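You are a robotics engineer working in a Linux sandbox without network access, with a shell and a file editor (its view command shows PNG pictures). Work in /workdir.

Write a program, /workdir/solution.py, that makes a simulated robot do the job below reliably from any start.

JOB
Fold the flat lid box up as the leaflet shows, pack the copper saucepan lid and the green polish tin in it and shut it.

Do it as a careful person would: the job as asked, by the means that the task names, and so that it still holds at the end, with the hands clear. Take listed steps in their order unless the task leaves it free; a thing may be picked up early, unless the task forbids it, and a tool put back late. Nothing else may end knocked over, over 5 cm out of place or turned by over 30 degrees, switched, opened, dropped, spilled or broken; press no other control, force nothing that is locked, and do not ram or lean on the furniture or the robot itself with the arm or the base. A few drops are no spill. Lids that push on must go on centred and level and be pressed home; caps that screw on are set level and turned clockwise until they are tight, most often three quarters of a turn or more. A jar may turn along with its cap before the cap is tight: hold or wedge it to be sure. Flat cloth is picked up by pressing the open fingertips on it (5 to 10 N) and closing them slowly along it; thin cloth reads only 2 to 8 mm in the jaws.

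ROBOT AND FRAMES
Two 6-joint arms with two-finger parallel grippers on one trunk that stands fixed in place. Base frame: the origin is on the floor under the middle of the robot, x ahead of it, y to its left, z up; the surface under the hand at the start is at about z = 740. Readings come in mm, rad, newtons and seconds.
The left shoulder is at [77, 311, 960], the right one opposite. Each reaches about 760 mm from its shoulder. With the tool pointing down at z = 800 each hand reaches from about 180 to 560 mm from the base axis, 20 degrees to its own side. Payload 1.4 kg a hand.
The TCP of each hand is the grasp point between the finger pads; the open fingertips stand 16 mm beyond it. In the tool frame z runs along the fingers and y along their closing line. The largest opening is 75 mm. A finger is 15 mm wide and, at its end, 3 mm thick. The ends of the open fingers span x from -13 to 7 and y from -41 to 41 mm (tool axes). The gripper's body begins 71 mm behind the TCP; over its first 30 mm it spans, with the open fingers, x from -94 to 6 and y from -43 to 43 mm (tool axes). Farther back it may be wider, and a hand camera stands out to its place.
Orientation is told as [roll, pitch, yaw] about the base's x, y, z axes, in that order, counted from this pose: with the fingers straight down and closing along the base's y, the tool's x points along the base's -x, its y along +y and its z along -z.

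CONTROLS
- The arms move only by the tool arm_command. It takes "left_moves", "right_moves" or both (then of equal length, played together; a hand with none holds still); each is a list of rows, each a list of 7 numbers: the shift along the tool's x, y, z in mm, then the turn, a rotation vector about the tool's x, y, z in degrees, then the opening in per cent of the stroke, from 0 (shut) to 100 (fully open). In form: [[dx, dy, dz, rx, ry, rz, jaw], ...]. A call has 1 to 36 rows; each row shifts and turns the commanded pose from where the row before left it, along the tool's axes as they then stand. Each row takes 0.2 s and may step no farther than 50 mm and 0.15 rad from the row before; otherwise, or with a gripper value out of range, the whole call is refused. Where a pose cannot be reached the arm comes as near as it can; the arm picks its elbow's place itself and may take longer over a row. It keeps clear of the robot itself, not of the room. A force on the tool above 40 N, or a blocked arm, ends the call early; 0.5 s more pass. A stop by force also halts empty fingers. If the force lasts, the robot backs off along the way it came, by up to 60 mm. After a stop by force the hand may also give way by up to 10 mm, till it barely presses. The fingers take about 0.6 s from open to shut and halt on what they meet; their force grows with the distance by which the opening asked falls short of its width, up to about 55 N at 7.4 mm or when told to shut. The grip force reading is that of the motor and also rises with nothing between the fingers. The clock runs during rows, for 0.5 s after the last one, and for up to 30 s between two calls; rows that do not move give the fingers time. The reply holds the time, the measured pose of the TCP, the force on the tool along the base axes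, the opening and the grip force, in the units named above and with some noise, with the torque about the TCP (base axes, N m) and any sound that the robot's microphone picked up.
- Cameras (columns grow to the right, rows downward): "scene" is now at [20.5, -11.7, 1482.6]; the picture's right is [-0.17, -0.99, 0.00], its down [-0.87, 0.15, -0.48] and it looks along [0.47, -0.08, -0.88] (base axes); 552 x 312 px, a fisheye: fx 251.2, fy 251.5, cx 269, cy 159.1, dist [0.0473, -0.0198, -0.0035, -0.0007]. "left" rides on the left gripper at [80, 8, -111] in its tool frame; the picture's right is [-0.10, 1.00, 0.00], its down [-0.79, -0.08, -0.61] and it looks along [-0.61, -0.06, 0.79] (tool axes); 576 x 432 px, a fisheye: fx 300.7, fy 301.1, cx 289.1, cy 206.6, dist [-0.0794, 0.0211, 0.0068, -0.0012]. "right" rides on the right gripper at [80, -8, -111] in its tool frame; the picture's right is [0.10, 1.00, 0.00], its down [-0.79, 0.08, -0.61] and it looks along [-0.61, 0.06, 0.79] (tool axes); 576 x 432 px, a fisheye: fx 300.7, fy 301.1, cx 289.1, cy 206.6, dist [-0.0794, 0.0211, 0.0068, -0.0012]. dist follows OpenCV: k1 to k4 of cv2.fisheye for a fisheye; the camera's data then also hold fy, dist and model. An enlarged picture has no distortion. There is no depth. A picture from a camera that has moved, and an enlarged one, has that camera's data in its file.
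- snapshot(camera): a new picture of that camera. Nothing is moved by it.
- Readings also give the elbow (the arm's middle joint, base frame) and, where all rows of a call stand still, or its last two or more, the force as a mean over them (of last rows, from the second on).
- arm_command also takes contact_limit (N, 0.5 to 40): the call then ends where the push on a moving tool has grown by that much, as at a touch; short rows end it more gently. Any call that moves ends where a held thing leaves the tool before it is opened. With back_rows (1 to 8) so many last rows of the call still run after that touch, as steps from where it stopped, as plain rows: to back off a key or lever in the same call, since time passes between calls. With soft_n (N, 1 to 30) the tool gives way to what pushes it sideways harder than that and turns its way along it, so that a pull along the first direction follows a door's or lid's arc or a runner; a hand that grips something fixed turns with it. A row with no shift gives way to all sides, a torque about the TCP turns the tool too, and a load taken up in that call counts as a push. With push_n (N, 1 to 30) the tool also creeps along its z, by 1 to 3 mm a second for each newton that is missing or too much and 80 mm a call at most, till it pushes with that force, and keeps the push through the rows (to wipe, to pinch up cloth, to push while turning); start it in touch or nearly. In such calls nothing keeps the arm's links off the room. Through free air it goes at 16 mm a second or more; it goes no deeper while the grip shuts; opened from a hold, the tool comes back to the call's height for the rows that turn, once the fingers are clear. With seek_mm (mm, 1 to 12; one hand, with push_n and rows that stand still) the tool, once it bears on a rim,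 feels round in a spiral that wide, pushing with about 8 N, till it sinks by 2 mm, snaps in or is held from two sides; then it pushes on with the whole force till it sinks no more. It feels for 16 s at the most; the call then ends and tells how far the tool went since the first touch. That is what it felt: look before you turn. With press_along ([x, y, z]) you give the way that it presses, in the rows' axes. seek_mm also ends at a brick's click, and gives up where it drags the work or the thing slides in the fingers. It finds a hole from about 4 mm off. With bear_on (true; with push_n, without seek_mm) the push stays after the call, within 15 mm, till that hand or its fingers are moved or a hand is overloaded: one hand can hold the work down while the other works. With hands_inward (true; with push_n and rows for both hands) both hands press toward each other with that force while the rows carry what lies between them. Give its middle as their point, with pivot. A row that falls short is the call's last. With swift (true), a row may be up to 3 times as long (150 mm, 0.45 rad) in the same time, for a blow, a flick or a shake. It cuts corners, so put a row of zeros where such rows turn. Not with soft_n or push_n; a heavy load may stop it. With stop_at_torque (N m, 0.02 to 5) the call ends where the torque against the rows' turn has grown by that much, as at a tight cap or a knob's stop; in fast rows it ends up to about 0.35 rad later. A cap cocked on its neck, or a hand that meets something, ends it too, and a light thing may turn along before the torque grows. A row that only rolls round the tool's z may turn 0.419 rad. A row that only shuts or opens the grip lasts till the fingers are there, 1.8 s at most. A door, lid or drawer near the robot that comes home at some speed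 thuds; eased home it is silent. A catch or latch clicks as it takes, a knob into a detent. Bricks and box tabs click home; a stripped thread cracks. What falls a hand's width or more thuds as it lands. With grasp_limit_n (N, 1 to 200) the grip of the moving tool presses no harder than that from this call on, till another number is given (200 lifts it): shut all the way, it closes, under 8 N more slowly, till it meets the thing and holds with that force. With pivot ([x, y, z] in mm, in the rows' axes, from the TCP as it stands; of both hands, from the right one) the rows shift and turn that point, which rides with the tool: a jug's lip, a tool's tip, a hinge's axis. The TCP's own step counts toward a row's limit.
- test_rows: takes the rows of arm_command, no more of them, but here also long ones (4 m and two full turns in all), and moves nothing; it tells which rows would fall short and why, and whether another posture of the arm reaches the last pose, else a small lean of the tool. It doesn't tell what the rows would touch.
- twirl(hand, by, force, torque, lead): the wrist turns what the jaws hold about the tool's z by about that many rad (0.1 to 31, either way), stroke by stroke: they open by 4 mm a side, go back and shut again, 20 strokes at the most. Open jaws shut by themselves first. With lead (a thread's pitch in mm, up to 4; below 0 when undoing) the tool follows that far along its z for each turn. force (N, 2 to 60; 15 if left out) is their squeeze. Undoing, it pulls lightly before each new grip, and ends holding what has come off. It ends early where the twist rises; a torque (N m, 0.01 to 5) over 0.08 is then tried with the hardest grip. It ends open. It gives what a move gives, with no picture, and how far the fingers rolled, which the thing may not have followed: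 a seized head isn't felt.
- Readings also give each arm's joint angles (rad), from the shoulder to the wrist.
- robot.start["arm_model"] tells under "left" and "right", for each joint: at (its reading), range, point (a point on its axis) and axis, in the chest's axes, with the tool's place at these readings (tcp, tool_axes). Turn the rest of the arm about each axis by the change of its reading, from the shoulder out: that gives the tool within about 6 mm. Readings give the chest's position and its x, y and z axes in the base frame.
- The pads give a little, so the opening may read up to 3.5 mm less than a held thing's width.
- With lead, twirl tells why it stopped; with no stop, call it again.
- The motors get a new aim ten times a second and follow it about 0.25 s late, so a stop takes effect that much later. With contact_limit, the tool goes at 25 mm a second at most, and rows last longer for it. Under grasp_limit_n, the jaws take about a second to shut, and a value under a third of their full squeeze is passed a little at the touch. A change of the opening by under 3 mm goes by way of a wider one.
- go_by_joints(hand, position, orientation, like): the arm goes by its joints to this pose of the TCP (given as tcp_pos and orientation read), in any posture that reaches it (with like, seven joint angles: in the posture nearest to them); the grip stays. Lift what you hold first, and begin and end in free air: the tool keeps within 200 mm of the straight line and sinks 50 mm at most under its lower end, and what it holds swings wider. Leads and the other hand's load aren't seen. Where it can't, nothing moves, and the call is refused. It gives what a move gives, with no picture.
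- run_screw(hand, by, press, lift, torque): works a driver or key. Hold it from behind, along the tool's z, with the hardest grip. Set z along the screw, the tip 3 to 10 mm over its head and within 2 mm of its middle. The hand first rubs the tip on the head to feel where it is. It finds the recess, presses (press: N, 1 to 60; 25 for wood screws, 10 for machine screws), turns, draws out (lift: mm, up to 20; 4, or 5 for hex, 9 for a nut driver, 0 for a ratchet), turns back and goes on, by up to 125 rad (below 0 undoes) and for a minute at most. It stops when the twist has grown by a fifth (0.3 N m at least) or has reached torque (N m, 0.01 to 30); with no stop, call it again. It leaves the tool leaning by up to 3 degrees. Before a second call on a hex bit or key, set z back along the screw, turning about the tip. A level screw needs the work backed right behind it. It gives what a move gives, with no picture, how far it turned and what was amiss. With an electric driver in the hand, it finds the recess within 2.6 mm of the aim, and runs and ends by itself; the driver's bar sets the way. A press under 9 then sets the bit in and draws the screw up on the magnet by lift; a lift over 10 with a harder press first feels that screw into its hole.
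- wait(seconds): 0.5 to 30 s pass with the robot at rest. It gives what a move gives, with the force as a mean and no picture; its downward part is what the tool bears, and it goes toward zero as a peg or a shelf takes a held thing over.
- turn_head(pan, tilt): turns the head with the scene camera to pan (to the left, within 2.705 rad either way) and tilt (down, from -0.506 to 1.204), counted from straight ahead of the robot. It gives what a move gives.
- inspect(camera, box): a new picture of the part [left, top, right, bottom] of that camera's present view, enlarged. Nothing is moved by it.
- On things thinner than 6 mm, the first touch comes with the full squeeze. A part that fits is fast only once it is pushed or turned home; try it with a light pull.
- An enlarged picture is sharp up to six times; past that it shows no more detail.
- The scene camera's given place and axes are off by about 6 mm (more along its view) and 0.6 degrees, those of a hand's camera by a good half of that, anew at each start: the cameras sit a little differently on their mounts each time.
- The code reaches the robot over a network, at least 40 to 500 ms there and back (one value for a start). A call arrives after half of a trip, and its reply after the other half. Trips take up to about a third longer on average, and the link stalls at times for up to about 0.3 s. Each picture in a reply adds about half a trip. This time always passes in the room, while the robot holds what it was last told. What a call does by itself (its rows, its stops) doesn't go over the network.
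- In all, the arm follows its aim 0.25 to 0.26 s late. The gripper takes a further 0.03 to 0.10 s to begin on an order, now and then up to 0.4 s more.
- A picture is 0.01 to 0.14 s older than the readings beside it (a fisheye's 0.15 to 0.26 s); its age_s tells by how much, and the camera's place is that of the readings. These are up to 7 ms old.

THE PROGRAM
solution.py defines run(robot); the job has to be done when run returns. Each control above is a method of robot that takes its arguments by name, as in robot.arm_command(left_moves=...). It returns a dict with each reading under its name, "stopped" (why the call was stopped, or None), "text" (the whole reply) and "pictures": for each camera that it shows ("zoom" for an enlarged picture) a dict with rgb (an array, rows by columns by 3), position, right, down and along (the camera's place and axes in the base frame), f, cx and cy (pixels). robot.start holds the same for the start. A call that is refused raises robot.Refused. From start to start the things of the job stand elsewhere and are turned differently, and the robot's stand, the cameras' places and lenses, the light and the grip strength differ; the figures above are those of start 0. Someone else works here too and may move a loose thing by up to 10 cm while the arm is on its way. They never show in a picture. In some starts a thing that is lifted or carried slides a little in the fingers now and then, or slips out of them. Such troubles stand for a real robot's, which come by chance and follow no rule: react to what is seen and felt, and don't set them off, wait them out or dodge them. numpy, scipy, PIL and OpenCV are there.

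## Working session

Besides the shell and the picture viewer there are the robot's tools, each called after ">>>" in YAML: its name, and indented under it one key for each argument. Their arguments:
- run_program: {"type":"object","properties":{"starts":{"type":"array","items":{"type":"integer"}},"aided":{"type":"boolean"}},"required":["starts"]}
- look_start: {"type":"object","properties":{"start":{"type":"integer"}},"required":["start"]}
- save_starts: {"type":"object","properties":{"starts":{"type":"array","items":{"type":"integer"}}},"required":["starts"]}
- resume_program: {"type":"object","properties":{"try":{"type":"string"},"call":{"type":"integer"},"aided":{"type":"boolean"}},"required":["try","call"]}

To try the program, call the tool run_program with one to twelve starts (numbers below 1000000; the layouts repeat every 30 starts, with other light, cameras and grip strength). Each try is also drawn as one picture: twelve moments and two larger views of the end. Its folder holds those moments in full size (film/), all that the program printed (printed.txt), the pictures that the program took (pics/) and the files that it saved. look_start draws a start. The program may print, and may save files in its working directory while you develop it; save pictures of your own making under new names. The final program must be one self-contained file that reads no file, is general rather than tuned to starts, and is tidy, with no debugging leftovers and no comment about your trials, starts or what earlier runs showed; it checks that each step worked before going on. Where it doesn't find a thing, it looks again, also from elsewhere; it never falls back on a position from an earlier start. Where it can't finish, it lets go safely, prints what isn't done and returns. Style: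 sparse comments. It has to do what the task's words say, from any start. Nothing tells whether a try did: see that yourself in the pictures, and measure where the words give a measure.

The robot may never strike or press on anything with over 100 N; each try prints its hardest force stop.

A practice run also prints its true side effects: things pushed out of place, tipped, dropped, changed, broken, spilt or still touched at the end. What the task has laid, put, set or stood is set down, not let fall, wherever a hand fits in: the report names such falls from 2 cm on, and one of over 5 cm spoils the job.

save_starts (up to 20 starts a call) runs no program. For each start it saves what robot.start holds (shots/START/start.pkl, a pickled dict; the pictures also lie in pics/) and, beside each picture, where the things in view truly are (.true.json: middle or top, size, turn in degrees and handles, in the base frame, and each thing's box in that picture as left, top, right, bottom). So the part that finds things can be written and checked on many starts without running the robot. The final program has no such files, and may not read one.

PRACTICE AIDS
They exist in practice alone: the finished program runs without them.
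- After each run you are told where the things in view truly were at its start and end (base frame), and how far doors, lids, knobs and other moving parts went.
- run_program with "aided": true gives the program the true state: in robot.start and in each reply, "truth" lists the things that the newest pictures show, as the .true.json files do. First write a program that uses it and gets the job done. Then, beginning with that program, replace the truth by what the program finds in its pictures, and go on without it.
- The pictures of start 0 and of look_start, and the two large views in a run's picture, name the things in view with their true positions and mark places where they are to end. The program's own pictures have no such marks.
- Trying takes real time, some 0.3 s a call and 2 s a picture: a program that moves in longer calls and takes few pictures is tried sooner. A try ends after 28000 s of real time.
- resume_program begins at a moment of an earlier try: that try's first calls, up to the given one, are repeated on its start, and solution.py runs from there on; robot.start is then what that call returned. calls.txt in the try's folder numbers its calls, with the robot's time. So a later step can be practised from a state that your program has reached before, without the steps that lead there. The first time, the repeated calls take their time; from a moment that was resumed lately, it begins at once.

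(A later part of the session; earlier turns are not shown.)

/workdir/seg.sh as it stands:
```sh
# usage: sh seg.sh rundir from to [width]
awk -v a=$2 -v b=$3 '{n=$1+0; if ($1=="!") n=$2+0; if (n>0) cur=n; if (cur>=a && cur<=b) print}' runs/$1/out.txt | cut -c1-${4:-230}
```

>>> run_program:
  starts: [62,75,76,87,78,63,66,84]
  aided: true

```text
start 62: the program ran to its end; ended at 601 s after 283 calls; force stops 0; side effects: none; picture: runs/063_start62/film.png
truly, at the start (base frame, mm): flat lid box middle [457.0, -174.0, 741.0], turned 34.0 degrees; copper saucepan lid middle [578.0, 359.0, 755.0], turned -129.0 degrees; flat lid box inside top [456.0, -172.0, 743.0], turned 34.0 degrees; green polish tin middle [411.0, -450.0, 749.0], turned -179.0 degrees; flat lid box lid middle [331.0, 11.0, 741.0], turned to -0.0 degrees (shut 90.0, open 0.0); flat lid box left lid wing middle [232.0, -54.0, 741.0], turned to 0.0 degrees (shut 90.0, open 0.0); flat lid box lid flap middle [272.0, 97.0, 741.0], turned to 0.0 degrees (shut 90.0, open 0.0); flat lid box back wall middle [393.0, -79.0, 741.0], turned to -0.0 degrees (shut 90.0, open 0.0); flat lid box left back ear middle [287.0, -154.0, 741.0], turned to 0.0 degrees (shut 90.0, open 0.0); flat lid box right lid wing middle [427.0, 80.0, 741.0], turned to 0.0 degrees (shut 90.0, open 0.0); flat lid box left side middle [351.0, -247.0, 741.0], turned to 0.0 degrees (shut 90.0, open 0.0); flat lid box right back ear middle [500.0, -8.0, 741.0], turned to 0.0 degrees (shut 90.0, open 0.0); flat lid box left front ear middle [415.0, -339.0, 741.0], turned to -0.0 degrees (shut 90.0, open 0.0); flat lid box front wall middle [522.0, -268.0, 741.0], turned to -0.0 degrees (shut 90.0, open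 0.0); flat lid box wall top middle [540.0, -293.0, 741.0], turned to -0.0 degrees (shut 90.0, open 0.0); flat lid box right side middle [564.0, -101.0, 741.0], turned to 0.0 degrees (shut 90.0, open 0.0)
truly, at the end (base frame, mm): flat lid box middle [501.0, -190.0, 741.0], turned 39.0 degrees; copper saucepan lid middle [578.0, 359.0, 755.0], turned -129.0 degrees; flat lid box inside top [500.0, -189.0, 743.0], turned 39.0 degrees; green polish tin middle [417.0, -476.0, 749.0], turned -179.0 degrees; flat lid box left front ear middle [487.0, -345.0, 768.0], turned to -0.0 degrees (shut 90.0, open 0.0); flat lid box left side middle [417.0, -258.0, 768.0], turned to 77.0 degrees (shut 90.0, open 0.0); flat lid box left back ear middle [347.0, -170.0, 768.0], turned to -0.1 degrees (shut 90.0, open 0.0)
truly, parts that move: flat lid box lid turns from 90 (shut) to 0 (open) degrees: -0 at the start, -0.1 to -0 on the way, 0 at the end; flat lid box left lid wing turns from 90 (shut) to 0 (open) degrees: 0 at the start, 0 to 0.1 on the way, 0.1 at the end; flat lid box lid flap turns from 90 (shut) to 0 (open) degrees: 0 at the start, 0 to 0 on the way, 0 at the end; flat lid box back wall turns from 90 (shut) to 0 (open) degrees: -0 at the start, -0 to 0.1 on the way, -0 at the end; flat lid box left back ear turns from 90 (shut) to 0 (open) degrees: 0 at the start, -0.1 to 0 on the way, -0.1 at the end; flat lid box right lid wing turns from 90 (shut) to 0 (open) degrees: 0 at the start, 0 to 0 on the way, 0 at the end; flat lid box left side turns from 90 (shut) to 0 (open) degrees: 0 at the start, 0 to 133.8 on the way, 77 at the end; flat lid box right back ear turns from 90 (shut) to 0 (open) degrees: 0 at the start, 0 to 0.4 on the way, 0.4 at the end

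start 75: the program ran to its end; ended at 844 s after 426 calls; force stops 0; side effects: none; picture: runs/063_start75/film.png
truly, at the start (base frame, mm): flat lid box middle [471.0, -157.0, 741.0], turned -17.0 degrees; copper saucepan lid middle [429.0, 416.0, 755.0], turned -58.0 degrees; flat lid box inside top [472.0, -155.0, 743.0], turned -17.0 degrees; green polish tin middle [554.0, -455.0, 749.0], turned 112.0 degrees; flat lid box left front ear middle [315.0, -226.0, 741.0], turned to -0.0 degrees (shut 90.0, open 0.0); flat lid box front wall middle [437.0, -266.0, 741.0], turned to -0.0 degrees (shut 90.0, open 0.0); flat lid box wall top middle [428.0, -296.0, 741.0], turned to -0.0 degrees (shut 90.0, open 0.0); flat lid box left side middle [348.0, -119.0, 741.0], turned to 0.0 degrees (shut 90.0, open 0.0); flat lid box inner wall middle [419.0, -325.0, 741.0], turned to -0.0 degrees (shut 90.0, open 0.0); flat lid box left back ear middle [381.0, -11.0, 741.0], turned to 0.0 degrees (shut 90.0, open 0.0); flat lid box right front ear middle [561.0, -303.0, 741.0], turned to -0.0 degrees (shut 90.0, open 0.0); flat lid box back wall middle [505.0, -48.0, 741.0], turned to -0.0 degrees (shut 90.0, open 0.0); flat lid box right side middle [595.0, -195.0, 741.0], turned to 0.0 degrees (shut 90.0, open 0.0); flat lid box right back ear middle [628.0, -87.0, 741.0], turned to 0.0 degrees (shut 90.0, open 0.0); flat lid box left lid wing middle [425.0, 95.0, 741.0], turned to 0.0 degrees (shut 90.0, open 0.0); flat lid box lid middle [537.0, 56.0, 741.0], turned to 0.0 degrees (shut 90.0, open 0.0)
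truly, at the end (base frame, mm): flat lid box middle [390.0, -2.0, 741.0], turned 8.0 degrees; copper saucepan lid middle [418.0, 4.0, 758.0], turned -128.0 degrees; flat lid box inside top [389.0, 0.0, 743.0], turned 8.0 degrees
truly, parts that move: flat lid box left front ear turns from 90 (shut) to 0 (open) degrees: -0 at the start, -9 to 132 on the way, 89.6 at the end; flat lid box front wall turns from 90 (shut) to 0 (open) degrees: -0 at the start, -0 to 90.6 on the way, 89.5 at the end; flat lid box wall top turns from 90 (shut) to 0 (open) degrees: -0 at the start, -0 to 95.4 on the way, 83.4 at the end; flat lid box left side turns from 90 (shut) to 0 (open) degrees: 0 at the start, 0 to 139.1 on the way, 89.5 at the end; flat lid box inner wall turns from 90 (shut) to 0 (open) degrees: -0 at the start, -0 to 109.4 on the way, 95.8 at the end; flat lid box left back ear turns from 90 (shut) to 0 (open) degrees: 0 at the start, -9 to 168 on the way, 89.8 at the end; flat lid box right front ear turns from 90 (shut) to 0 (open) degrees: -0 at the start, -2.4 to 132.4 on the way, 89.6 at the end; flat lid box back wall turns from 90 (shut) to 0 (open) degrees: -0 at the start, -2.5 to 90.4 on the way, 87.8 at the end

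start 76: the program ran to its end; ended at 905 s after 447 calls; force stops 0; side effects: none; picture: runs/063_start76/film.png
truly, at the start (base frame, mm): flat lid box middle [449.0, -150.0, 741.0], turned 28.0 degrees; copper saucepan lid middle [377.0, 382.0, 755.0], turned 116.0 degrees; flat lid box inside top [448.0, -148.0, 743.0], turned 28.0 degrees; green polish tin middle [553.0, -483.0, 749.0], turned 15.0 degrees; flat lid box left side middle [334.0, -210.0, 741.0], turned to 0.0 degrees (shut 90.0, open 0.0); flat lid box left back ear middle [282.0, -110.0, 741.0], turned to 0.0 degrees (shut 90.0, open 0.0); flat lid box left front ear middle [387.0, -309.0, 741.0], turned to -0.0 degrees (shut 90.0, open 0.0); flat lid box back wall middle [396.0, -49.0, 741.0], turned to -0.0 degrees (shut 90.0, open 0.0); flat lid box front wall middle [502.0, -251.0, 741.0], turned to -0.0 degrees (shut 90.0, open 0.0); flat lid box wall top middle [516.0, -278.0, 741.0], turned to -0.0 degrees (shut 90.0, open 0.0); flat lid box inner wall middle [530.0, -305.0, 741.0], turned to -0.0 degrees (shut 90.0, open 0.0); flat lid box left lid wing middle [238.0, -4.0, 741.0], turned to 0.0 degrees (shut 90.0, open 0.0); flat lid box right side middle [563.0, -90.0, 741.0], turned to 0.0 degrees (shut 90.0, open 0.0); flat lid box lid middle [345.0, 48.0, 741.0], turned to 0.0 degrees (shut 90.0, open 0.0); flat lid box right back ear middle [511.0, 10.0, 741.0], turned to 0.0 degrees (shut 90.0, open 0.0); flat lid box right front ear middle [615.0, -190.0, 741.0], turned to -0.0 degrees (shut 90.0, open 0.0)
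truly, at the end (base frame, mm): flat lid box middle [389.0, -8.0, 741.0], turned 8.0 degrees; copper saucepan lid middle [419.0, -4.0, 758.0], turned 44.0 degrees; flat lid box inside top [388.0, -6.0, 743.0], turned 8.0 degrees
truly, parts that move: flat lid box left side turns from 90 (shut) to 0 (open) degrees: 0 at the start, 0 to 137.8 on the way, 90.3 at the end; flat lid box left back ear turns from 90 (shut) to 0 (open) degrees: 0 at the start, -6.4 to 166.6 on the way, 90 at the end; flat lid box left front ear turns from 90 (shut) to 0 (open) degrees: -0 at the start, -6.4 to 132.7 on the way, 89.6 at the end; flat lid box back wall turns from 90 (shut) to 0 (open) degrees: -0 at the start, -2.5 to 90.4 on the way, 87.9 at the end; flat lid box front wall turns from 90 (shut) to 0 (open) degrees: -0 at the start, -0 to 90.6 on the way, 89.5 at the end; flat lid box wall top turns from 90 (shut) to 0 (open) degrees: -0 at the start, -0 to 93.3 on the way, 82.8 at the end; flat lid box inner wall turns from 90 (shut) to 0 (open) degrees: -0 at the start, -0 to 109.6 on the way, 96.4 at the end; flat lid box left lid wing turns from 90 (shut) to 0 (open) degrees: 0 at the start, -0.1 to 154.9 on the way, 88.5 at the end

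start 87: the program ran to its end; ended at 894 s after 433 calls; force stops 1, the hardest at 46 N; side effects: none; picture: runs/063_start87/film.png
truly, at the start (base frame, mm): flat lid box middle [475.0, -92.0, 741.0], turned 33.0 degrees; copper saucepan lid middle [475.0, 375.0, 755.0], turned -99.0 degrees; flat lid box inside top [474.0, -90.0, 743.0], turned 33.0 degrees; green polish tin middle [580.0, -361.0, 749.0], turned -69.0 degrees; flat lid box lid middle [354.0, 96.0, 741.0], turned to -0.0 degrees (shut 90.0, open 0.0); flat lid box lid flap middle [297.0, 184.0, 741.0], turned to 0.0 degrees (shut 90.0, open 0.0); flat lid box left lid wing middle [252.0, 35.0, 741.0], turned to 0.0 degrees (shut 90.0, open 0.0); flat lid box back wall middle [413.0, 4.0, 741.0], turned to -0.0 degrees (shut 90.0, open 0.0); flat lid box right lid wing middle [452.0, 163.0, 741.0], turned to 0.0 degrees (shut 90.0, open 0.0); flat lid box left back ear middle [305.0, -67.0, 741.0], turned to 0.0 degrees (shut 90.0, open 0.0); flat lid box right back ear middle [522.0, 73.0, 741.0], turned to 0.0 degrees (shut 90.0, open 0.0); flat lid box left side middle [366.0, -162.0, 741.0], turned to 0.0 degrees (shut 90.0, open 0.0); flat lid box right side middle [583.0, -22.0, 741.0], turned to 0.0 degrees (shut 90.0, open 0.0); flat lid box left front ear middle [427.0, -256.0, 741.0], turned to -0.0 degrees (shut 90.0, open 0.0); flat lid box front wall middle [537.0, -188.0, 741.0], turned to -0.0 degrees (shut 90.0, open 0.0); flat lid box right front ear middle [644.0, -117.0, 741.0], turned to -0.0 degrees (shut 90.0, open 0.0)
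truly, at the end (base frame, mm): flat lid box middle [367.0, -20.0, 741.0], turned 3.0 degrees; copper saucepan lid middle [390.0, -12.0, 758.0], turned -177.0 degrees; flat lid box inside top [367.0, -18.0, 743.0], turned 3.0 degrees
truly, parts that move: flat lid box lid turns from 90 (shut) to 0 (open) degrees: -0 at the start, -1 to 95.1 on the way, 91.3 at the end; flat lid box lid flap turns from 90 (shut) to 0 (open) degrees: 0 at the start, -21.6 to 137.9 on the way, 89 at the end; flat lid box left lid wing turns from 90 (shut) to 0 (open) degrees: 0 at the start, -0.3 to 153.9 on the way, 88.1 at the end; flat lid box back wall turns from 90 (shut) to 0 (open) degrees: -0 at the start, -2.4 to 90.4 on the way, 90.4 at the end; flat lid box right lid wing turns from 90 (shut) to 0 (open) degrees: 0 at the start, 0 to 154.9 on the way, 88.1 at the end; flat lid box left back ear turns from 90 (shut) to 0 (open) degrees: 0 at the start, -5.4 to 167.2 on the way, 90 at the end; flat lid box right back ear turns from 90 (shut) to 0 (open) degrees: 0 at the start, -2 to 167.6 on the way, 92.7 at the end; flat lid box left side turns from 90 (shut) to 0 (open) degrees: 0 at the start, 0 to 137.4 on the way, 89.7 at the end

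start 78: the program ran to its end; ended at 958 s after 484 calls; force stops 10, the hardest at 46 N; side effects: none; picture: runs/063_start78/film.png
truly, at the start (base frame, mm): flat lid box middle [479.0, 108.0, 741.0], turned 6.0 degrees; copper saucepan lid middle [607.0, 599.0, 755.0], turned -127.0 degrees; flat lid box inside top [479.0, 110.0, 743.0], turned 6.0 degrees; green polish tin middle [436.0, -167.0, 749.0], turned 66.0 degrees; flat lid box left front ear middle [362.0, -17.0, 741.0], turned to -0.0 degrees (shut 90.0, open 0.0); flat lid box left side middle [351.0, 95.0, 741.0], turned to 0.0 degrees (shut 90.0, open 0.0); flat lid box front wall middle [491.0, -6.0, 741.0], turned to -0.0 degrees (shut 90.0, open 0.0); flat lid box wall top middle [494.0, -36.0, 741.0], turned to -0.0 degrees (shut 90.0, open 0.0); flat lid box inner wall middle [497.0, -67.0, 741.0], turned to -0.0 degrees (shut 90.0, open 0.0); flat lid box left back ear middle [339.0, 207.0, 741.0], turned to 0.0 degrees (shut 90.0, open 0.0); flat lid box lid flap middle [445.0, 434.0, 741.0], turned to 0.0 degrees (shut 90.0, open 0.0); flat lid box left lid wing middle [338.0, 321.0, 741.0], turned to 0.0 degrees (shut 90.0, open 0.0); flat lid box back wall middle [467.0, 222.0, 741.0], turned to -0.0 degrees (shut 90.0, open 0.0); flat lid box lid middle [456.0, 330.0, 741.0], turned to 0.0 degrees (shut 90.0, open 0.0); flat lid box right front ear middle [619.0, 10.0, 741.0], turned to -0.0 degrees (shut 90.0, open 0.0); flat lid box right side middle [608.0, 122.0, 741.0], turned to 0.0 degrees (shut 90.0, open 0.0)
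truly, at the end (base frame, mm): flat lid box middle [434.0, -23.0, 741.0], turned -27.0 degrees; copper saucepan lid middle [607.0, 599.0, 755.0], turned -127.0 degrees; flat lid box inside top [435.0, -22.0, 743.0], turned -27.0 degrees; green polish tin middle [453.0, -450.0, 749.0], turned 65.0 degrees; flat lid box left lid wing middle [433.0, 232.0, 742.0], turned to 0.4 degrees (shut 90.0, open 0.0); flat lid box wall top middle [379.0, -131.0, 788.0], turned to 27.2 degrees (shut 90.0, open 0.0)
truly, parts that move: flat lid box left front ear turns from 90 (shut) to 0 (open) degrees: -0 at the start, -2.4 to 128.3 on the way, 78 at the end; flat lid box left side turns from 90 (shut) to 0 (open) degrees: 0 at the start, 0 to 135.6 on the way, 77.7 at the end; flat lid box front wall turns from 90 (shut) to 0 (open) degrees: -0 at the start, -0 to 91.2 on the way, 51.9 at the end; flat lid box wall top turns from 90 (shut) to 0 (open) degrees: -0 at the start, -0 to 59.1 on the way, 27.2 at the end; flat lid box inner wall turns from 90 (shut) to 0 (open) degrees: -0 at the start, -0 to 75.7 on the way, 41.5 at the end; flat lid box left back ear turns from 90 (shut) to 0 (open) degrees: 0 at the start, -2.4 to 134.5 on the way, 74.7 at the end; flat lid box lid flap turns from 90 (shut) to 0 (open) degrees: 0 at the start, 0 to 0 on the way, 0 at the end; flat lid box left lid wing turns from 90 (shut) to 0 (open) degrees: 0 at the start, 0 to 0.5 on the way, 0.4 at the end

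start 63: the program ran to its end; ended at 960 s after 449 calls; force stops 0; side effects: none; picture: runs/063_start63/film.png
truly, at the start (base frame, mm): flat lid box middle [491.0, 97.0, 741.0], turned -1.0 degrees; copper saucepan lid middle [557.0, 531.0, 755.0], turned -41.0 degrees; flat lid box inside top [491.0, 98.0, 743.0], turned -1.0 degrees; green polish tin middle [393.0, -323.0, 749.0], turned 76.0 degrees; flat lid box left back ear middle [364.0, 212.0, 741.0], turned to 0.0 degrees (shut 90.0, open 0.0); flat lid box left lid wing middle [377.0, 326.0, 741.0], turned to 0.0 degrees (shut 90.0, open 0.0); flat lid box left side middle [361.0, 99.0, 741.0], turned to 0.0 degrees (shut 90.0, open 0.0); flat lid box back wall middle [493.0, 211.0, 741.0], turned to -0.0 degrees (shut 90.0, open 0.0); flat lid box lid middle [495.0, 320.0, 741.0], turned to 0.0 degrees (shut 90.0, open 0.0); flat lid box lid flap middle [497.0, 424.0, 741.0], turned to 0.0 degrees (shut 90.0, open 0.0); flat lid box left front ear middle [359.0, -13.0, 741.0], turned to -0.0 degrees (shut 90.0, open 0.0); flat lid box right lid wing middle [613.0, 321.0, 741.0], turned to 0.0 degrees (shut 90.0, open 0.0); flat lid box right back ear middle [622.0, 207.0, 741.0], turned to 0.0 degrees (shut 90.0, open 0.0); flat lid box front wall middle [488.0, -18.0, 741.0], turned to -0.0 degrees (shut 90.0, open 0.0); flat lid box wall top middle [488.0, -48.0, 741.0], turned to -0.0 degrees (shut 90.0, open 0.0); flat lid box right side middle [620.0, 94.0, 741.0], turned to 0.0 degrees (shut 90.0, open 0.0)
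truly, at the end (base frame, mm): flat lid box middle [388.0, -12.0, 741.0], turned 4.0 degrees; copper saucepan lid middle [415.0, -8.0, 758.0], turned -116.0 degrees; flat lid box inside top [388.0, -11.0, 743.0], turned 4.0 degrees
truly, parts that move: flat lid box left back ear turns from 90 (shut) to 0 (open) degrees: 0 at the start, -16.2 to 167.9 on the way, 89.7 at the end; flat lid box left lid wing turns from 90 (shut) to 0 (open) degrees: 0 at the start, -0.6 to 152.2 on the way, 88.3 at the end; flat lid box left side turns from 90 (shut) to 0 (open) degrees: 0 at the start, 0 to 142.3 on the way, 90.1 at the end; flat lid box back wall turns from 90 (shut) to 0 (open) degrees: -0 at the start, -2.5 to 90.6 on the way, 87.7 at the end; flat lid box lid turns from 90 (shut) to 0 (open) degrees: 0 at the start, -1.1 to 91.9 on the way, 91.8 at the end; flat lid box lid flap turns from 90 (shut) to 0 (open) degrees: 0 at the start, -22.3 to 136.6 on the way, 87.9 at the end; flat lid box left front ear turns from 90 (shut) to 0 (open) degrees: -0 at the start, -16.3 to 132.4 on the way, 89.6 at the end; flat lid box right lid wing turns from 90 (shut) to 0 (open) degrees: 0 at the start, 0 to 154.9 on the way, 89.2 at the end

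start 66: the program ran to its end; ended at 1004 s after 494 calls; force stops 2, the hardest at 43 N; side effects: none; picture: runs/063_start66/film.png
truly, at the start (base frame, mm): flat lid box middle [364.0, -112.0, 741.0], turned 8.0 degrees; copper saucepan lid middle [351.0, 385.0, 755.0], turned -89.0 degrees; flat lid box inside top [364.0, -110.0, 743.0], turned 8.0 degrees; green polish tin middle [282.0, -383.0, 749.0], turned -31.0 degrees; flat lid box front wall middle [380.0, -225.0, 741.0], turned to -0.0 degrees (shut 90.0, open 0.0); flat lid box wall top middle [385.0, -255.0, 741.0], turned to -0.0 degrees (shut 90.0, open 0.0); flat lid box left front ear middle [252.0, -241.0, 741.0], turned to -0.0 degrees (shut 90.0, open 0.0); flat lid box inner wall middle [389.0, -285.0, 741.0], turned to -0.0 degrees (shut 90.0, open 0.0); flat lid box left side middle [236.0, -130.0, 741.0], turned to 0.0 degrees (shut 90.0, open 0.0); flat lid box right front ear middle [508.0, -205.0, 741.0], turned to -0.0 degrees (shut 90.0, open 0.0); flat lid box right side middle [492.0, -93.0, 741.0], turned to 0.0 degrees (shut 90.0, open 0.0); flat lid box back wall middle [348.0, 2.0, 741.0], turned to -0.0 degrees (shut 90.0, open 0.0); flat lid box left back ear middle [221.0, -18.0, 741.0], turned to 0.0 degrees (shut 90.0, open 0.0); flat lid box lid flap middle [318.0, 213.0, 741.0], turned to 0.0 degrees (shut 90.0, open 0.0); flat lid box right back ear middle [476.0, 18.0, 741.0], turned to 0.0 degrees (shut 90.0, open 0.0); flat lid box lid middle [333.0, 109.0, 741.0], turned to 0.0 degrees (shut 90.0, open 0.0)
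truly, at the end (base frame, mm): flat lid box middle [353.0, -50.0, 741.0], turned -4.0 degrees; copper saucepan lid middle [384.0, -52.0, 758.0], turned 174.0 degrees; flat lid box inside top [353.0, -48.0, 743.0], turned -4.0 degrees; flat lid box wall top middle [348.0, -133.0, 797.0], turned to 83.8 degrees (shut 90.0, open 0.0); flat lid box left front ear middle [275.0, -128.0, 769.0], turned to 89.6 degrees (shut 90.0, open 0.0); flat lid box front wall middle [347.0, -137.0, 769.0], turned to 89.5 degrees (shut 90.0, open 0.0); flat lid box inner wall middle [348.0, -130.0, 770.0], turned to 95.4 degrees (shut 90.0, open 0.0)
truly, parts that move: flat lid box front wall turns from 90 (shut) to 0 (open) degrees: -0 at the start, -0 to 90.6 on the way, 89.5 at the end; flat lid box wall top turns from 90 (shut) to 0 (open) degrees: -0 at the start, -0 to 92.2 on the way, 83.8 at the end; flat lid box left front ear turns from 90 (shut) to 0 (open) degrees: -0 at the start, -7.2 to 132.9 on the way, 89.6 at the end; flat lid box inner wall turns from 90 (shut) to 0 (open) degrees: -0 at the start, -0 to 110 on the way, 95.4 at the end; flat lid box left side turns from 90 (shut) to 0 (open) degrees: 0 at the start, 0 to 138.2 on the way, 89.6 at the end; flat lid box right front ear turns from 90 (shut) to 0 (open) degrees: -0 at the start, -2.7 to 131.7 on the way, 89.6 at the end; flat lid box right side turns from 90 (shut) to 0 (open) degrees: 0 at the start, 0 to 135.7 on the way, 89.6 at the end; flat lid box back wall turns from 90 (shut) to 0 (open) degrees: -0 at the start, -2.4 to 90.1 on the way, 88 at the end

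start 84: the program ran to its end; ended at 878 s after 421 calls; force stops 0; side effects: none; picture: runs/063_start84/film.png
truly, at the start (base frame, mm): flat lid box middle [505.0, -10.0, 741.0], turned 29.0 degrees; copper saucepan lid middle [604.0, 366.0, 755.0], turned 104.0 degrees; flat lid box inside top [505.0, -9.0, 743.0], turned 29.0 degrees; green polish tin middle [466.0, -371.0, 749.0], turned 124.0 degrees; flat lid box left front ear middle [446.0, -171.0, 741.0], turned to -0.0 degrees (shut 90.0, open 0.0); flat lid box left side middle [392.0, -72.0, 741.0], turned to 0.0 degrees (shut 90.0, open 0.0); flat lid box left back ear middle [338.0, 27.0, 741.0], turned to 0.0 degrees (shut 90.0, open 0.0); flat lid box front wall middle [560.0, -110.0, 741.0], turned to -0.0 degrees (shut 90.0, open 0.0); flat lid box wall top middle [575.0, -137.0, 741.0], turned to -0.0 degrees (shut 90.0, open 0.0); flat lid box inner wall middle [590.0, -164.0, 741.0], turned to -0.0 degrees (shut 90.0, open 0.0); flat lid box lid flap middle [348.0, 277.0, 741.0], turned to 0.0 degrees (shut 90.0, open 0.0); flat lid box back wall middle [451.0, 90.0, 741.0], turned to -0.0 degrees (shut 90.0, open 0.0); flat lid box left lid wing middle [293.0, 132.0, 741.0], turned to 0.0 degrees (shut 90.0, open 0.0); flat lid box right lid wing middle [500.0, 246.0, 741.0], turned to 0.0 degrees (shut 90.0, open 0.0); flat lid box right front ear middle [673.0, -47.0, 741.0], turned to -0.0 degrees (shut 90.0, open 0.0); flat lid box right side middle [619.0, 52.0, 741.0], turned to 0.0 degrees (shut 90.0, open 0.0)
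truly, at the end (base frame, mm): flat lid box middle [389.0, 2.0, 741.0], turned 9.0 degrees; copper saucepan lid middle [417.0, 7.0, 758.0], turned 33.0 degrees; flat lid box inside top [388.0, 4.0, 743.0], turned 9.0 degrees; green polish tin middle [328.0, -16.0, 752.0], turned 144.0 degrees
truly, parts that move: flat lid box left front ear turns from 90 (shut) to 0 (open) degrees: -0 at the start, -2.2 to 130.9 on the way, 89.6 at the end; flat lid box left side turns from 90 (shut) to 0 (open) degrees: 0 at the start, 0 to 135.4 on the way, 89.5 at the end; flat lid box left back ear turns from 90 (shut) to 0 (open) degrees: 0 at the start, -2.2 to 165.8 on the way, 90.3 at the end; flat lid box front wall turns from 90 (shut) to 0 (open) degrees: -0 at the start, -0 to 90.6 on the way, 89.5 at the end; flat lid box wall top turns from 90 (shut) to 0 (open) degrees: -0 at the start, -0 to 91.2 on the way, 84.2 at the end; flat lid box inner wall turns from 90 (shut) to 0 (open) degrees: -0 at the start, -0 to 107 on the way, 95 at the end; flat lid box lid flap turns from 90 (shut) to 0 (open) degrees: 0 at the start, -21.3 to 137.5 on the way, 88 at the end; flat lid box back wall turns from 90 (shut) to 0 (open) degrees: -0 at the start, -2.5 to 90.5 on the way, 87.8 at the end
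```

```bash
cd /workdir; cat > brief.sh <<'E'
# usage: sh brief.sh runprefix  -> steps, misses
for d in runs/$1*; do echo "$d: $(grep -E 'MARK|MISSED|Error|Unfinished|DONE|catch up|real time' $d/out.txt | grep -v calibrated0 | sed -E "s/== MARK ([^ ]*) call ([0-9]*).*/\1@\2/; s/MISSED (sides up|front wall up and rolled over)/MISS/; s/DONE.*('back'.*'flap': [0-9]*).*/DONE \1/; s/_(up|in|into_their|square|and|packed)([0-9])/\2/" | cut -c1-${2:-90} | tr '\n' ' ')"; done
E
sh brief.sh 063
```

```text
runs/063_start62: blank_found0@7 sides0@78 sides1@110 sides2@142 sides3@172 sides4@204 sides5@235 MISS left hand out of reach, approached as far as the arm can: row 15 (row 15: the arm can catch up left [  5.6  -0.9 -12. ] [-1.3  0.9  0.1] sides6@243 MISS left hand out of reach, approached as far as the arm can: row 15 (row 15: the arm can sides7@251 MISS left hand out of reach, approached as far as the arm can: row 15 (row 15: the arm can catch up left [ 4.4 -2.8 -9.4] [-1.3  1.  -0.1] sides8@259 MISS left hand out of reach, approached as far as the arm can: row 15 (row 15: the arm can sides9@267 MISS left hand out of reach, approached as far as the arm can: row 15 (row 15: the arm can catch up left [ 2.8  2.6 -9.5] [-1.5  1.1  0.3] sides10@275 MISS left hand out of reach, approached as far as the arm can: row 15 (row 15: the arm can catch up left [-1.2 -0.7 -8.7] [-1.5  1.   0.3] sides11@283 <run_path>.Unfinished: "sides up" did not succeed end@283 real time 504.00326228141785 calls 283 
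runs/063_start63: blank_found0@7 sides0@67 sides1@83 sides2@122 front_ears0@150 back_ears0@179 front_wall0@207 front_wall1@249 tabs0@260 back_ears0@289 back_wall0@316 far_wing0@337 near_wing0@358 flap0@378 catch up right [ 7.6  1.9 -3.7] [ 0.  -0.1 -0.2] saucepan_lid0@409 polish_tin0@425 lid_shut0@449 DONE 'back': 86, 'lid': 93, 'flap': 62 end@449 real time 976.7326974868774 calls 449 
runs/063_start66: blank_found0@7 MISS stopped in row 2 (right hand): the force on the tool passed its limit at 40 N (the re sides0@65 MISS right hand out of reach, approached as far as the arm can: row 2 (row 2: the arm woul catch up left [-1.6 -0.6 43.7] [ 6.  -0.5 -0.2] sides1@93 sides2@121 sides3@160 sides4@176 front_ears0@207 back_ears0@224 front_wall0@260 MISS stopped in row 4 (right hand): the force on the tool passed its limit at 43 N (the re front_wall1@293 front_wall2@314 tabs0@325 back_ears0@344 back_wall0@361 far_wing0@382 near_wing0@403 flap0@423 saucepan_lid0@446 polish_tin0@470 lid_shut0@494 DONE 'back': 86, 'lid': 94, 'flap': 75 end@494 real time 1084.5141386985779 calls 494 
runs/063_start75: blank_found0@7 sides0@78 sides1@118 front_ears0@145 back_ears0@174 front_wall0@202 front_wall1@226 tabs0@237 back_ears0@266 back_wall0@293 far_wing0@314 near_wing0@335 flap0@355 saucepan_lid0@378 polish_tin0@402 lid_shut0@426 DONE 'back': 86, 'lid': 92, 'flap': 61 end@426 real time 898.6463849544525 calls 426 
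runs/063_start76: blank_found0@7 sides0@68 sides1@99 sides2@115 sides3@155 front_ears0@174 back_ears0@192 front_wall0@220 front_wall1@244 tabs0@255 back_ears0@274 back_wall0@301 far_wing0@322 near_wing0@343 flap0@363 MISSED saucepan lid packed the left hand holds 0.0 mm saucepan_lid0@384 saucepan_lid1@399 polish_tin0@423 lid_shut0@447 DONE 'back': 86, 'lid': 94, 'flap': 75 end@447 real time 964.7030568122864 calls 447 
runs/063_start78: blank_found0@7 sides0@79 sides1@127 front_ears0@145 back_ears0@164 front_wall0@192 MISS stopped in row 4 (right hand): the force on the tool passed its limit at 42 N (the re front_wall1@233 MISS stopped in row 10 (right hand): the force on the tool passed its limit at 42 N (the r catch up right [-0.1  4.5 -7.6] [-0.3  0.3 -0.4] front_wall2@260 MISS the right hand holds 57.9 mm front_wall3@278 MISS stopped in row 10 (right hand): the force on the tool passed its limit at 41 N (the r front_wall4@305 MISS stopped in row 10 (right hand): the force on the tool passed its limit at 42 N (the r front_wall5@332 MISS stopped in row 10 (right hand): the force on the tool passed its limit at 46 N (the r front_wall6@359 MISS stopped in row 10 (right hand): the force on the tool passed its limit at 42 N (the r front_wall7@386 MISS stopped in row 10 (right hand): the force on the tool passed its limit at 43 N (the r front_wall8@413 MISS stopped in row 10 (right hand): the force on the tool passed its limit at 40 N (the r front_wall9@440 MISS stopped in row 10 (right hand): the force on the tool passed its limit at 41 N (the r front_wall10@457 MISS stopped in row 10 (right hand): the force on the tool passed its limit at 45 N (the r front_wall11@484 <run_path>.Unfinished: "front wall up and rolled over" did not succeed end@484 real time 1055.2441461086273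 calls 484 
runs/063_start84: blank_found0@7 sides0@68 sides1@118 front_ears0@137 back_ears0@155 front_wall0@183 front_wall1@207 tabs0@218 back_ears0@237 back_wall0@272 far_wing0@293 near_wing0@314 flap0@334 MISSED saucepan lid packed left hand out of reach, approached as far as the arm can: row 7 saucepan_lid0@366 saucepan_lid1@381 polish_tin0@397 lid_shut0@421 DONE 'back': 86, 'lid': 92, 'flap': 62 end@421 real time 922.6689352989197 calls 421 
runs/063_start87: blank_found0@7 sides0@77 sides1@116 front_ears0@134 back_ears0@151 front_wall0@179 MISS stopped in row 4 (right hand): the force on the tool passed its limit at 46 N (the re front_wall1@202 front_wall2@231 tabs0@242 back_ears0@261 back_wall0@278 catch up right [-1.2  0.6 -7.9] [-0.7 -0.2 -0.6] far_wing0@299 near_wing0@320 flap0@340 MISSED saucepan lid packed left hand out of reach, approached as far as the arm can: row 7 catch up left [-7.6 -7.9 14.6] [ 0.2 -2.7  0. ] saucepan_lid0@362 saucepan_lid1@385 catch up left [-4.2  6.8 -0.5] [ 0.5  0.  -0.5] polish_tin0@409 lid_shut0@433 DONE 'back': 88, 'lid': 93, 'flap': 87 end@433 real time 955.6196236610413 calls 433 
```

```bash
cd /workdir && sh seg.sh 063_start78 219 233 175 | grep -v back_off; echo; sh seg.sh 063_start78 246 260 175 | grep -v back_off; echo; sh seg.sh 063_start66 282 293 175 | grep -v back_off; echo; sh seg.sh 063_start87 191 202 175 | grep -v back_off
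```

```text
219 curl_wall r at [ 12.1 -134.6 81.6] o51.8 g0 err [5 -4 -3] F [-3 -3 1]  | 437,-27,1 y-22 t1 S-=76 S+=74 FE-=83 FE+=83 FW=70 WT=10 IW=10
220 curl_wall l at [-103.6 28.3 23.9] o2.2 g50 err [7 -3 9] F [-2 6 16]  | 436,-33,1 y-24 t0 S-=90 FE-=89 FE+=84 FW=74
221 curl_wall r at [13 -97.5 81.8] o51.8 g0 err [1 -1 -1] F [-3 -7 2]  | 436,-33,0 FE-=90 FE+=93 FW=90 WT=15 IW=13
222 curl_wall r at [12.9 -98.1 82.4] o52.0 g0 err [2 1 -1] F [5 1 2]  | 436,-33,1 WT=14
223 curl_wall r at [13.1 -83.9 66.6] o52.2 g1 err [1 11 6] F [1 -1 7]  | 436,-33,0 S+=77 FE+=102 WT=44 IW=20
224 curl_wall r at [11.9 -81.3 54.4] o52.3 g1 err [1 18 9] F [-0 -1 12]  | S+=84 FE+=107 WT=59 IW=32
225 curl_wall r at [ 9.2 -80.3 47.7] o42.9 g1 err [-1 25 16] F [1 -2 27]  | S+=86 FE-=108 FW=91 WT=52 IW=48
   ! 226 stopped in row 4 (right hand): the force on the tool passed its limit at 42 N (the readings are from after the stop); the commanded pose is now the measured one
MISSED front wall up and rolled over stopped in row 4 (right hand): the force on the tool passed its limit at 42 N (the readings are from after the stop); the commanded pose i
  seen [439.1  -0.7 -23.2] d[-0.6 -3.9  0.7] S-=77/78 FE-=82/77 FE+=81/78 BE-=67/75 BE+=69/75 FW=53/50 WT=81/28 IW=87/32 [884, 330]
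== MARK front_wall_up1 call 233 time 436.2 | 449,2,0 y-24 t0 
>> front wall up and rolled over 2
plan [439.1  -0.7 -23.2] -> [420. -48. -28.] 11 ['right', 1]

246 take_side l at [-113.8 26.6 93.3] o50.6 g0 err [-0 -1 -1] F [3 -0 1]  |
  seen [417.1 -47.2 -27.9] d[ 0.4 -1.4 -0.1] BE-=69/75 [0]
248 take_side l at [-106.8 27.9 24.4] o2.1 g51 err [0 -1 -0] F [-6 0 6]  | 425,-48,0 y-29 S-=74 FE-=73
249 roll_front l at [-109 29.6 22 ] o2.1 g50 err [17 -10 11] F [-4 -3 15]  | 425,-48,1 S-=73
250 catch_wall r at [ 18.8 -173 116.3] o75.0 g0 err [-0 -3 -4] F [0 -1 2]  | 425,-48,0 S-=74
251 hover r at [ 15.4 -112.8 67.8] o75.0 g0 err [-3 -4 -3] F [-2 -1 2]  | 425,-48,1
252 catch_wall r at [14.6 -90.2 64.1] o75.0 g0 err [-3 -5 -6] F [-2 -3 2]  | 425,-48,0 S+=77 FE-=75 FE+=78 FW=53
253 catch_wall l at [-101.8 29.9 23.3] o2.1 g50 err [ 7 -10 9] F [-3 0 19]  | S-=90 FE-=87
254 catch_wall r at [13.1 -64.4 72.9] o75.0 g0 err [-3 -8 -11] F [1 -5 1]  | 426,-48,0 y-28 S+=74 FE-=90 FE+=94 FW=88 WT=26 IW=31
   ! 255 stopped in row 10 (right hand): the force on the tool passed its limit at 42 N (the readings are from after the stop); the commanded pose is now the measured one
MISSED front wall up and rolled over stopped in row 10 (right hand): the force on the tool passed its limit at 42 N (the readings are from after the stop); the commanded pose 
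catch up right [-0.1  4.5 -7.6] [-0.3  0.3 -0.4]
  seen [421.2 -37.1 -27.4] d[-1.5 -4.2  0.5] FE-=90/78 FE+=87/78 BE+=70/75 FW=54/51 WT=41/28 [132]
== MARK front_wall_up2 call 260 time 498.1 | 432,-34,0 y-28 t0 WT=28 IW=37
>> front wall up and rolled over 3
plan [421.2 -37.1 -27.4] -> [421.2 -37.1 -27.4] 16 None

282 curl_wall r at [13.4 -89.5 81.1] o51.5 g0 err [ 4 -16 -3] F [6 -7 -1]  | 426,-103,0 y6 S+=71 FE+=97 WT=24
283 curl_wall r at [13.1 -79.6 67.1] o51.8 g0 err [2 0 7] F [-6 -2 7]  | S+=74 FE+=107 FW=90 WT=51
284 curl_wall r at [13 -76.7 54.3] o52.2 g1 err [1 7 9] F [0 0 7]  | S+=86 FE+=116 WT=75 IW=14
285 curl_wall r at [11 -74.3 48.4] o43.5 g1 err [-0 15 16] F [3 2 25]  | S+=92 FE+=112 WT=84 IW=15
   ! 286 stopped in row 4 (right hand): the force on the tool passed its limit at 43 N (the readings are from after the stop); the commanded pose is now the measured one
MISSED front wall up and rolled over stopped in row 4 (right hand): the force on the tool passed its limit at 43 N (the readings are from after the stop); the commanded pose i
  seen [414.3 -59.    6.6] d[ 0.2 -1.5  0.3] S+=79/78 FE-=79/78 FE+=75/78 WT=87/48 IW=89/4 [923, 378]
== MARK front_wall_up1 call 293 time 549.0 | 415,-53,1 y6 t0 FE-=78 FW=51 WT=48 IW=4
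>> front wall up and rolled over 2
plan [414.3 -59.    6.6] -> [414.3 -59.    6.6] 18 None

191 curl_wall r at [15.3 -90.4 80.2] o51.4 g0 err [ 2 -12 -6] F [1 -6 -2]  | 413,-76,0
192 curl_wall r at [14.8 -79.3 64.4] o51.8 g0 err [1 2 5] F [-5 -3 6]  | S+=77 FE+=107 FW=90 WT=55
193 curl_wall r at [15.2 -77.7 52.4] o52.0 g0 err [2 8 8] F [1 -0 8]  | S+=89 FE+=111 WT=81 IW=12
194 curl_wall r at [12.1 -74.4 47.4] o43.0 g0 err [-1 17 16] F [3 0 29]  | S+=92 FE+=110 WT=86 IW=15
   ! 195 stopped in row 4 (right hand): the force on the tool passed its limit at 46 N (the readings are from after the stop); the commanded pose is now the measured one
MISSED front wall up and rolled over stopped in row 4 (right hand): the force on the tool passed its limit at 46 N (the readings are from after the stop); the commanded pose i
  seen [406.1 -34.7   1.9] d[ 1.2 -0.9  0.2] S-=78/78 S+=80/78 FW=50/51 WT=90/47 IW=90/7 [600, 0]
== MARK front_wall_up1 call 202 time 385.7 | 405,-32,1 y2 t0 FE-=78 WT=47 IW=7
>> front wall up and rolled over 2
plan [406.1 -34.7   1.9] -> [406.1 -34.7   1.9] 12 None
```

```bash
cd /workdir && f(){ sh seg.sh $1 $2 $3 175 | grep -E "catch_wall r|curl_wall r|roll_front r" | sed 's/ at//; s/catch_wall r/c/; s/curl_wall r/u/; s/roll_front r/r/'; echo; }; f 063_start66 300 309;  f 063_start87 216 226; f 063_start75 211 219; f 063_start76 229 237; f 063_start84 192 200; f 063_start63 234 242; grep -h "MARK front_ears_in0" -B1 runs/063*/out.txt | grep seen | cut -c1-120
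```

```text
300 c [ 11 -182.2 96 ] o74.9 g0 err [-4 1 -7] F [-8 3 1]  |
302 c [11.3 -91.9 62 ] o74.9 g0 err [-3 -2 -10] F [6 -2 -2]  | S+=75 FE-=83 FE+=84 FW=72 WT=58 IW=5
304 c [ 9.5 -62.1 73.6] o74.9 g0 err [-2 -6 -14] F [8 -7 -2]  | 418,-52,0 y7 S+=74 FE-=90 FE+=101 FW=90 WT=44 IW=4
305 c [10.7 -70.2 33.8] o44.2 g0 err [-6 4 -4] F [0 -0 5]  | 419,-51,0 S+=89 FE+=92 WT=89 IW=40
306 r [11.8 -76.8 9.3] o25.0 g13 err [-5 3 -8] F [5 3 2]  | 419,-52,0 FE+=90 FW=89 WT=91 IW=71
307 r [11.1 -83.7 10.5] o8.3 g60 err [-5 1 -9] F [10 3 2]  | 419,-51,0 S+=88 FW=90 WT=70 IW=110
308 r [11.4 -85 10.5] o8.3 g60 err [-5 2 -8] F [4 2 1]  |

217 c [ 14.9 -179.4 111.3] o74.7 g0 err [-5 -6 -6] F [-7 3 1]  | 405,-32,0 y1
219 c [14 -93.1 61.5] o74.7 g0 err [-4 -5 -11] F [-7 -0 1]  |
221 c [12 -62.1 72.2] o74.9 g1 err [-2 -7 -15] F [4 -6 -2]  | 405,-32,0 y2 S+=75 FE-=90 FE+=101 FW=90 WT=43 IW=6
222 c [15 -69.6 35.5] o43.4 g0 err [-5 2 -3] F [-6 -4 6]  | 406,-31,0 S+=90 FE+=92 WT=98 IW=26
223 r [14.7 -74.9 12.9] o25.8 g15 err [-6 3 -5] F [7 3 7]  | 406,-32,0 FE+=90 WT=97 IW=62
224 r [14 -81.4 14.2] o8.6 g29 err [-6 1 -5] F [-4 -2 3]  | S+=88 WT=71 IW=109
225 r [15 -83 13.9] o8.6 g30 err [-6 2 -5] F [6 2 6]  |

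211 u [ 15.4 -109.8 81.5] o51.5 g0 err [-1 -2 -3] F [0 -3 -2]  | 457,-116,1 y-13 S+=72 FE-=89 FE+=89 FW=89 WT=3 IW=3
213 u [15.5 -91.7 80.5] o51.2 g0 err [ 1 -10 -2] F [-2 -7 2]  | 458,-114,0 y-12 FE+=96 FW=91 WT=21 IW=13
214 u [15.2 -88.8 81.4] o51.2 g0 err [ 2 -12 -4] F [-6 -6 0]  | 459,-113,0 S-=90 FW=90 WT=24
215 u [14.9 -77.7 65.2] o51.8 g0 err [1 4 4] F [-6 -3 6]  | S+=76 FE+=107 WT=53
216 u [14.8 -75.2 51.6] o51.8 g1 err [1 11 5] F [-3 -2 8]  | S+=89 FE+=112 WT=80
217 u [13.8 -74.7 47.8] o45.1 g1 err [0 16 15] F [-0 0 24]  | S+=92 FE+=110 WT=86 IW=15
218 r [13.6 -77 12.8] o24.9 g7 err [-1 5 2] F [3 1 4]  | S+=90 FE+=90 FW=89 WT=95 IW=65
219 r [12.9 -83.2 14.4] o8.4 g54 err [-1 2 1] F [-1 0 3]  | 459,-114,0 S+=88 FW=90 WT=71 IW=109

229 u [ 19.5 -110.7 80.9] o51.9 g0 err [-1 -4 -3] F [5 -3 -2]  | 422,-126,1 S+=73 FE-=89 FE+=89 FW=89 WT=4 IW=3
231 u [19.8 -91 78.5] o51.7 g0 err [ 1 -12 -4] F [7 -4 -0]  | FE+=96 FW=91 WT=24 IW=13
232 u [18.3 -85.6 82 ] o51.7 g0 err [ 1 -13 -5] F [7 -5 -0]  | 423,-125,0 y3 FE+=97 WT=28 IW=12
233 u [17.6 -75.6 65.8] o52.1 g0 err [-0 3 5] F [-4 -2 7]  | S+=77 FE+=107 FW=90 WT=54 IW=13
234 u [17.6 -73.9 52.8] o52.1 g0 err [-0 9 7] F [-1 -0 8]  | S+=87 FE+=112 WT=77 IW=14
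235 u [15.5 -71.8 46.3] o43.5 g1 err [-2 16 13] F [-0 1 25]  | S+=92 FE+=110 WT=84 IW=16
236 r [14.9 -76.7 12.4] o26.4 g3 err [-3 2 1] F [-3 -0 3]  | S+=90 FE+=90 FW=89 WT=93 IW=66
237 r [14.1 -83.1 13.7] o8.6 g52 err [-3 0 1] F [4 1 2]  | 424,-125,0 S+=88 FW=90 WT=70 IW=110

192 u [ 20.6 -109.2 80.5] o51.8 g0 err [1 -3 -5] F [-0 -2 -3]  | 451,-70,1 S-=74 S+=73 FE-=89 FE+=89 FW=89 WT=5 IW=2
194 u [19.3 -91.3 80.3] o51.8 g0 err [ 3 -11 -3] F [-6 -8 3]  | 453,-68,0 y-4 FE+=95 FW=91 WT=20 IW=12
195 u [19 -88.3 79.8] o51.8 g0 err [ 5 -14 -6] F [8 -5 0]  | FE+=96 WT=26
196 u [18.8 -78.7 65.3] o52.2 g0 err [2 0 3] F [3 -2 6]  | S+=77 FE+=106 FW=90 WT=54 IW=13
197 u [19 -76.5 52.2] o52.2 g1 err [2 7 6] F [-3 -1 8]  | S+=89 FE+=110 WT=81 IW=12
198 u [17.2 -73 47.8] o42.5 g0 err [1 16 14] F [-0 -1 23]  | S+=92 FE+=108 WT=86 IW=15
199 r [16.4 -76.2 13.8] o22.7 g13 err [-0 3 2] F [-6 -2 5]  | S+=89 FE+=90 FW=89 WT=91 IW=72
200 r [15.6 -81.8 14.9] o8.6 g47 err [-0 1 1] F [-2 -1 4]  | 454,-69,0 S+=88 FW=90 WT=73 IW=107

234 u [ 15.5 -117.2 82.8] o52.1 g0 err [-2 -5 -3] F [-3 -3 -1]  | 424,-41,1 y-30 S+=75 FE-=88 FE+=88 FW=85 WT=6 IW=3
236 u [15.6 -94.5 81.2] o51.8 g0 err [-3 -9 -3] F [-4 -10 3]  | 424,-41,0 S-=90 FE-=90 FE+=94 FW=91 WT=20 IW=13
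237 u [16 -93.1 81.1] o51.8 g0 err [-4 -14 -4] F [-3 -9 1]  | FE+=95 WT=23
238 u [16.3 -81.3 65.6] o52.1 g0 err [-2 2 4] F [-2 -6 6]  | S+=78 FE+=105 FW=90 WT=54
239 u [16.1 -78.9 51.7] o52.1 g0 err [-1 9 6] F [-1 -5 9]  | S+=90 FE+=106 WT=83
240 u [16 -81.6 36.8] o43.4 g1 err [-1 12 4] F [3 4 3]  | FE+=91 WT=98 IW=37
241 r [16.8 -76.8 16.9] o24.4 g14 err [-1 6 5] F [-1 1 4]  | 424,-42,0 FE+=90 WT=97 IW=62
242 r [16.2 -84.5 17.9] o8.7 g49 err [-2 4 4] F [-1 -2 4]  | 424,-41,1 S+=88 WT=70 IW=110

  seen [381.2  17.5 -16.3] d[ 0.2 -1.   0.6] S-=75/76 S+=73/73 FE-=75/75 FE+=77/76 [0]
  seen [ 393.8 -101.6    8.8] d[-0.4 -1.1 -0.4] S-=72/74 S+=73/73 FE-=76/75 FE+=75/74 [0]
  seen [ 411.5 -145.3  -16.8] d[ 0.2 -0.6  0.5] S-=75/75 S+=73/73 FE-=76/75 FE+=75/75 [0]
  seen [ 374.3 -143.5    0.8] d[ 0.9 -0.7  0.8] S-=72/74 S+=74/73 FE-=75/75 FE+=76/77 [0]
  seen [368.1  14.1 -14.9] d[-0.6 -2.  -0.1] S-=73/74 S+=72/73 FE-=74/73 FE+=76/76 WT=-7/0 [0]
  seen [387.7 -86.3  -3.3] d[-0.7  0.8  0.3] S-=73/73 S+=73/73 FE-=76/74 FE+=76/76 [0]
  seen [390.2 -96.7  -3.1] d[0.4 0.1 0.2] S-=72/73 S+=74/73 FE-=76/75 FE+=76/76 [0]
```

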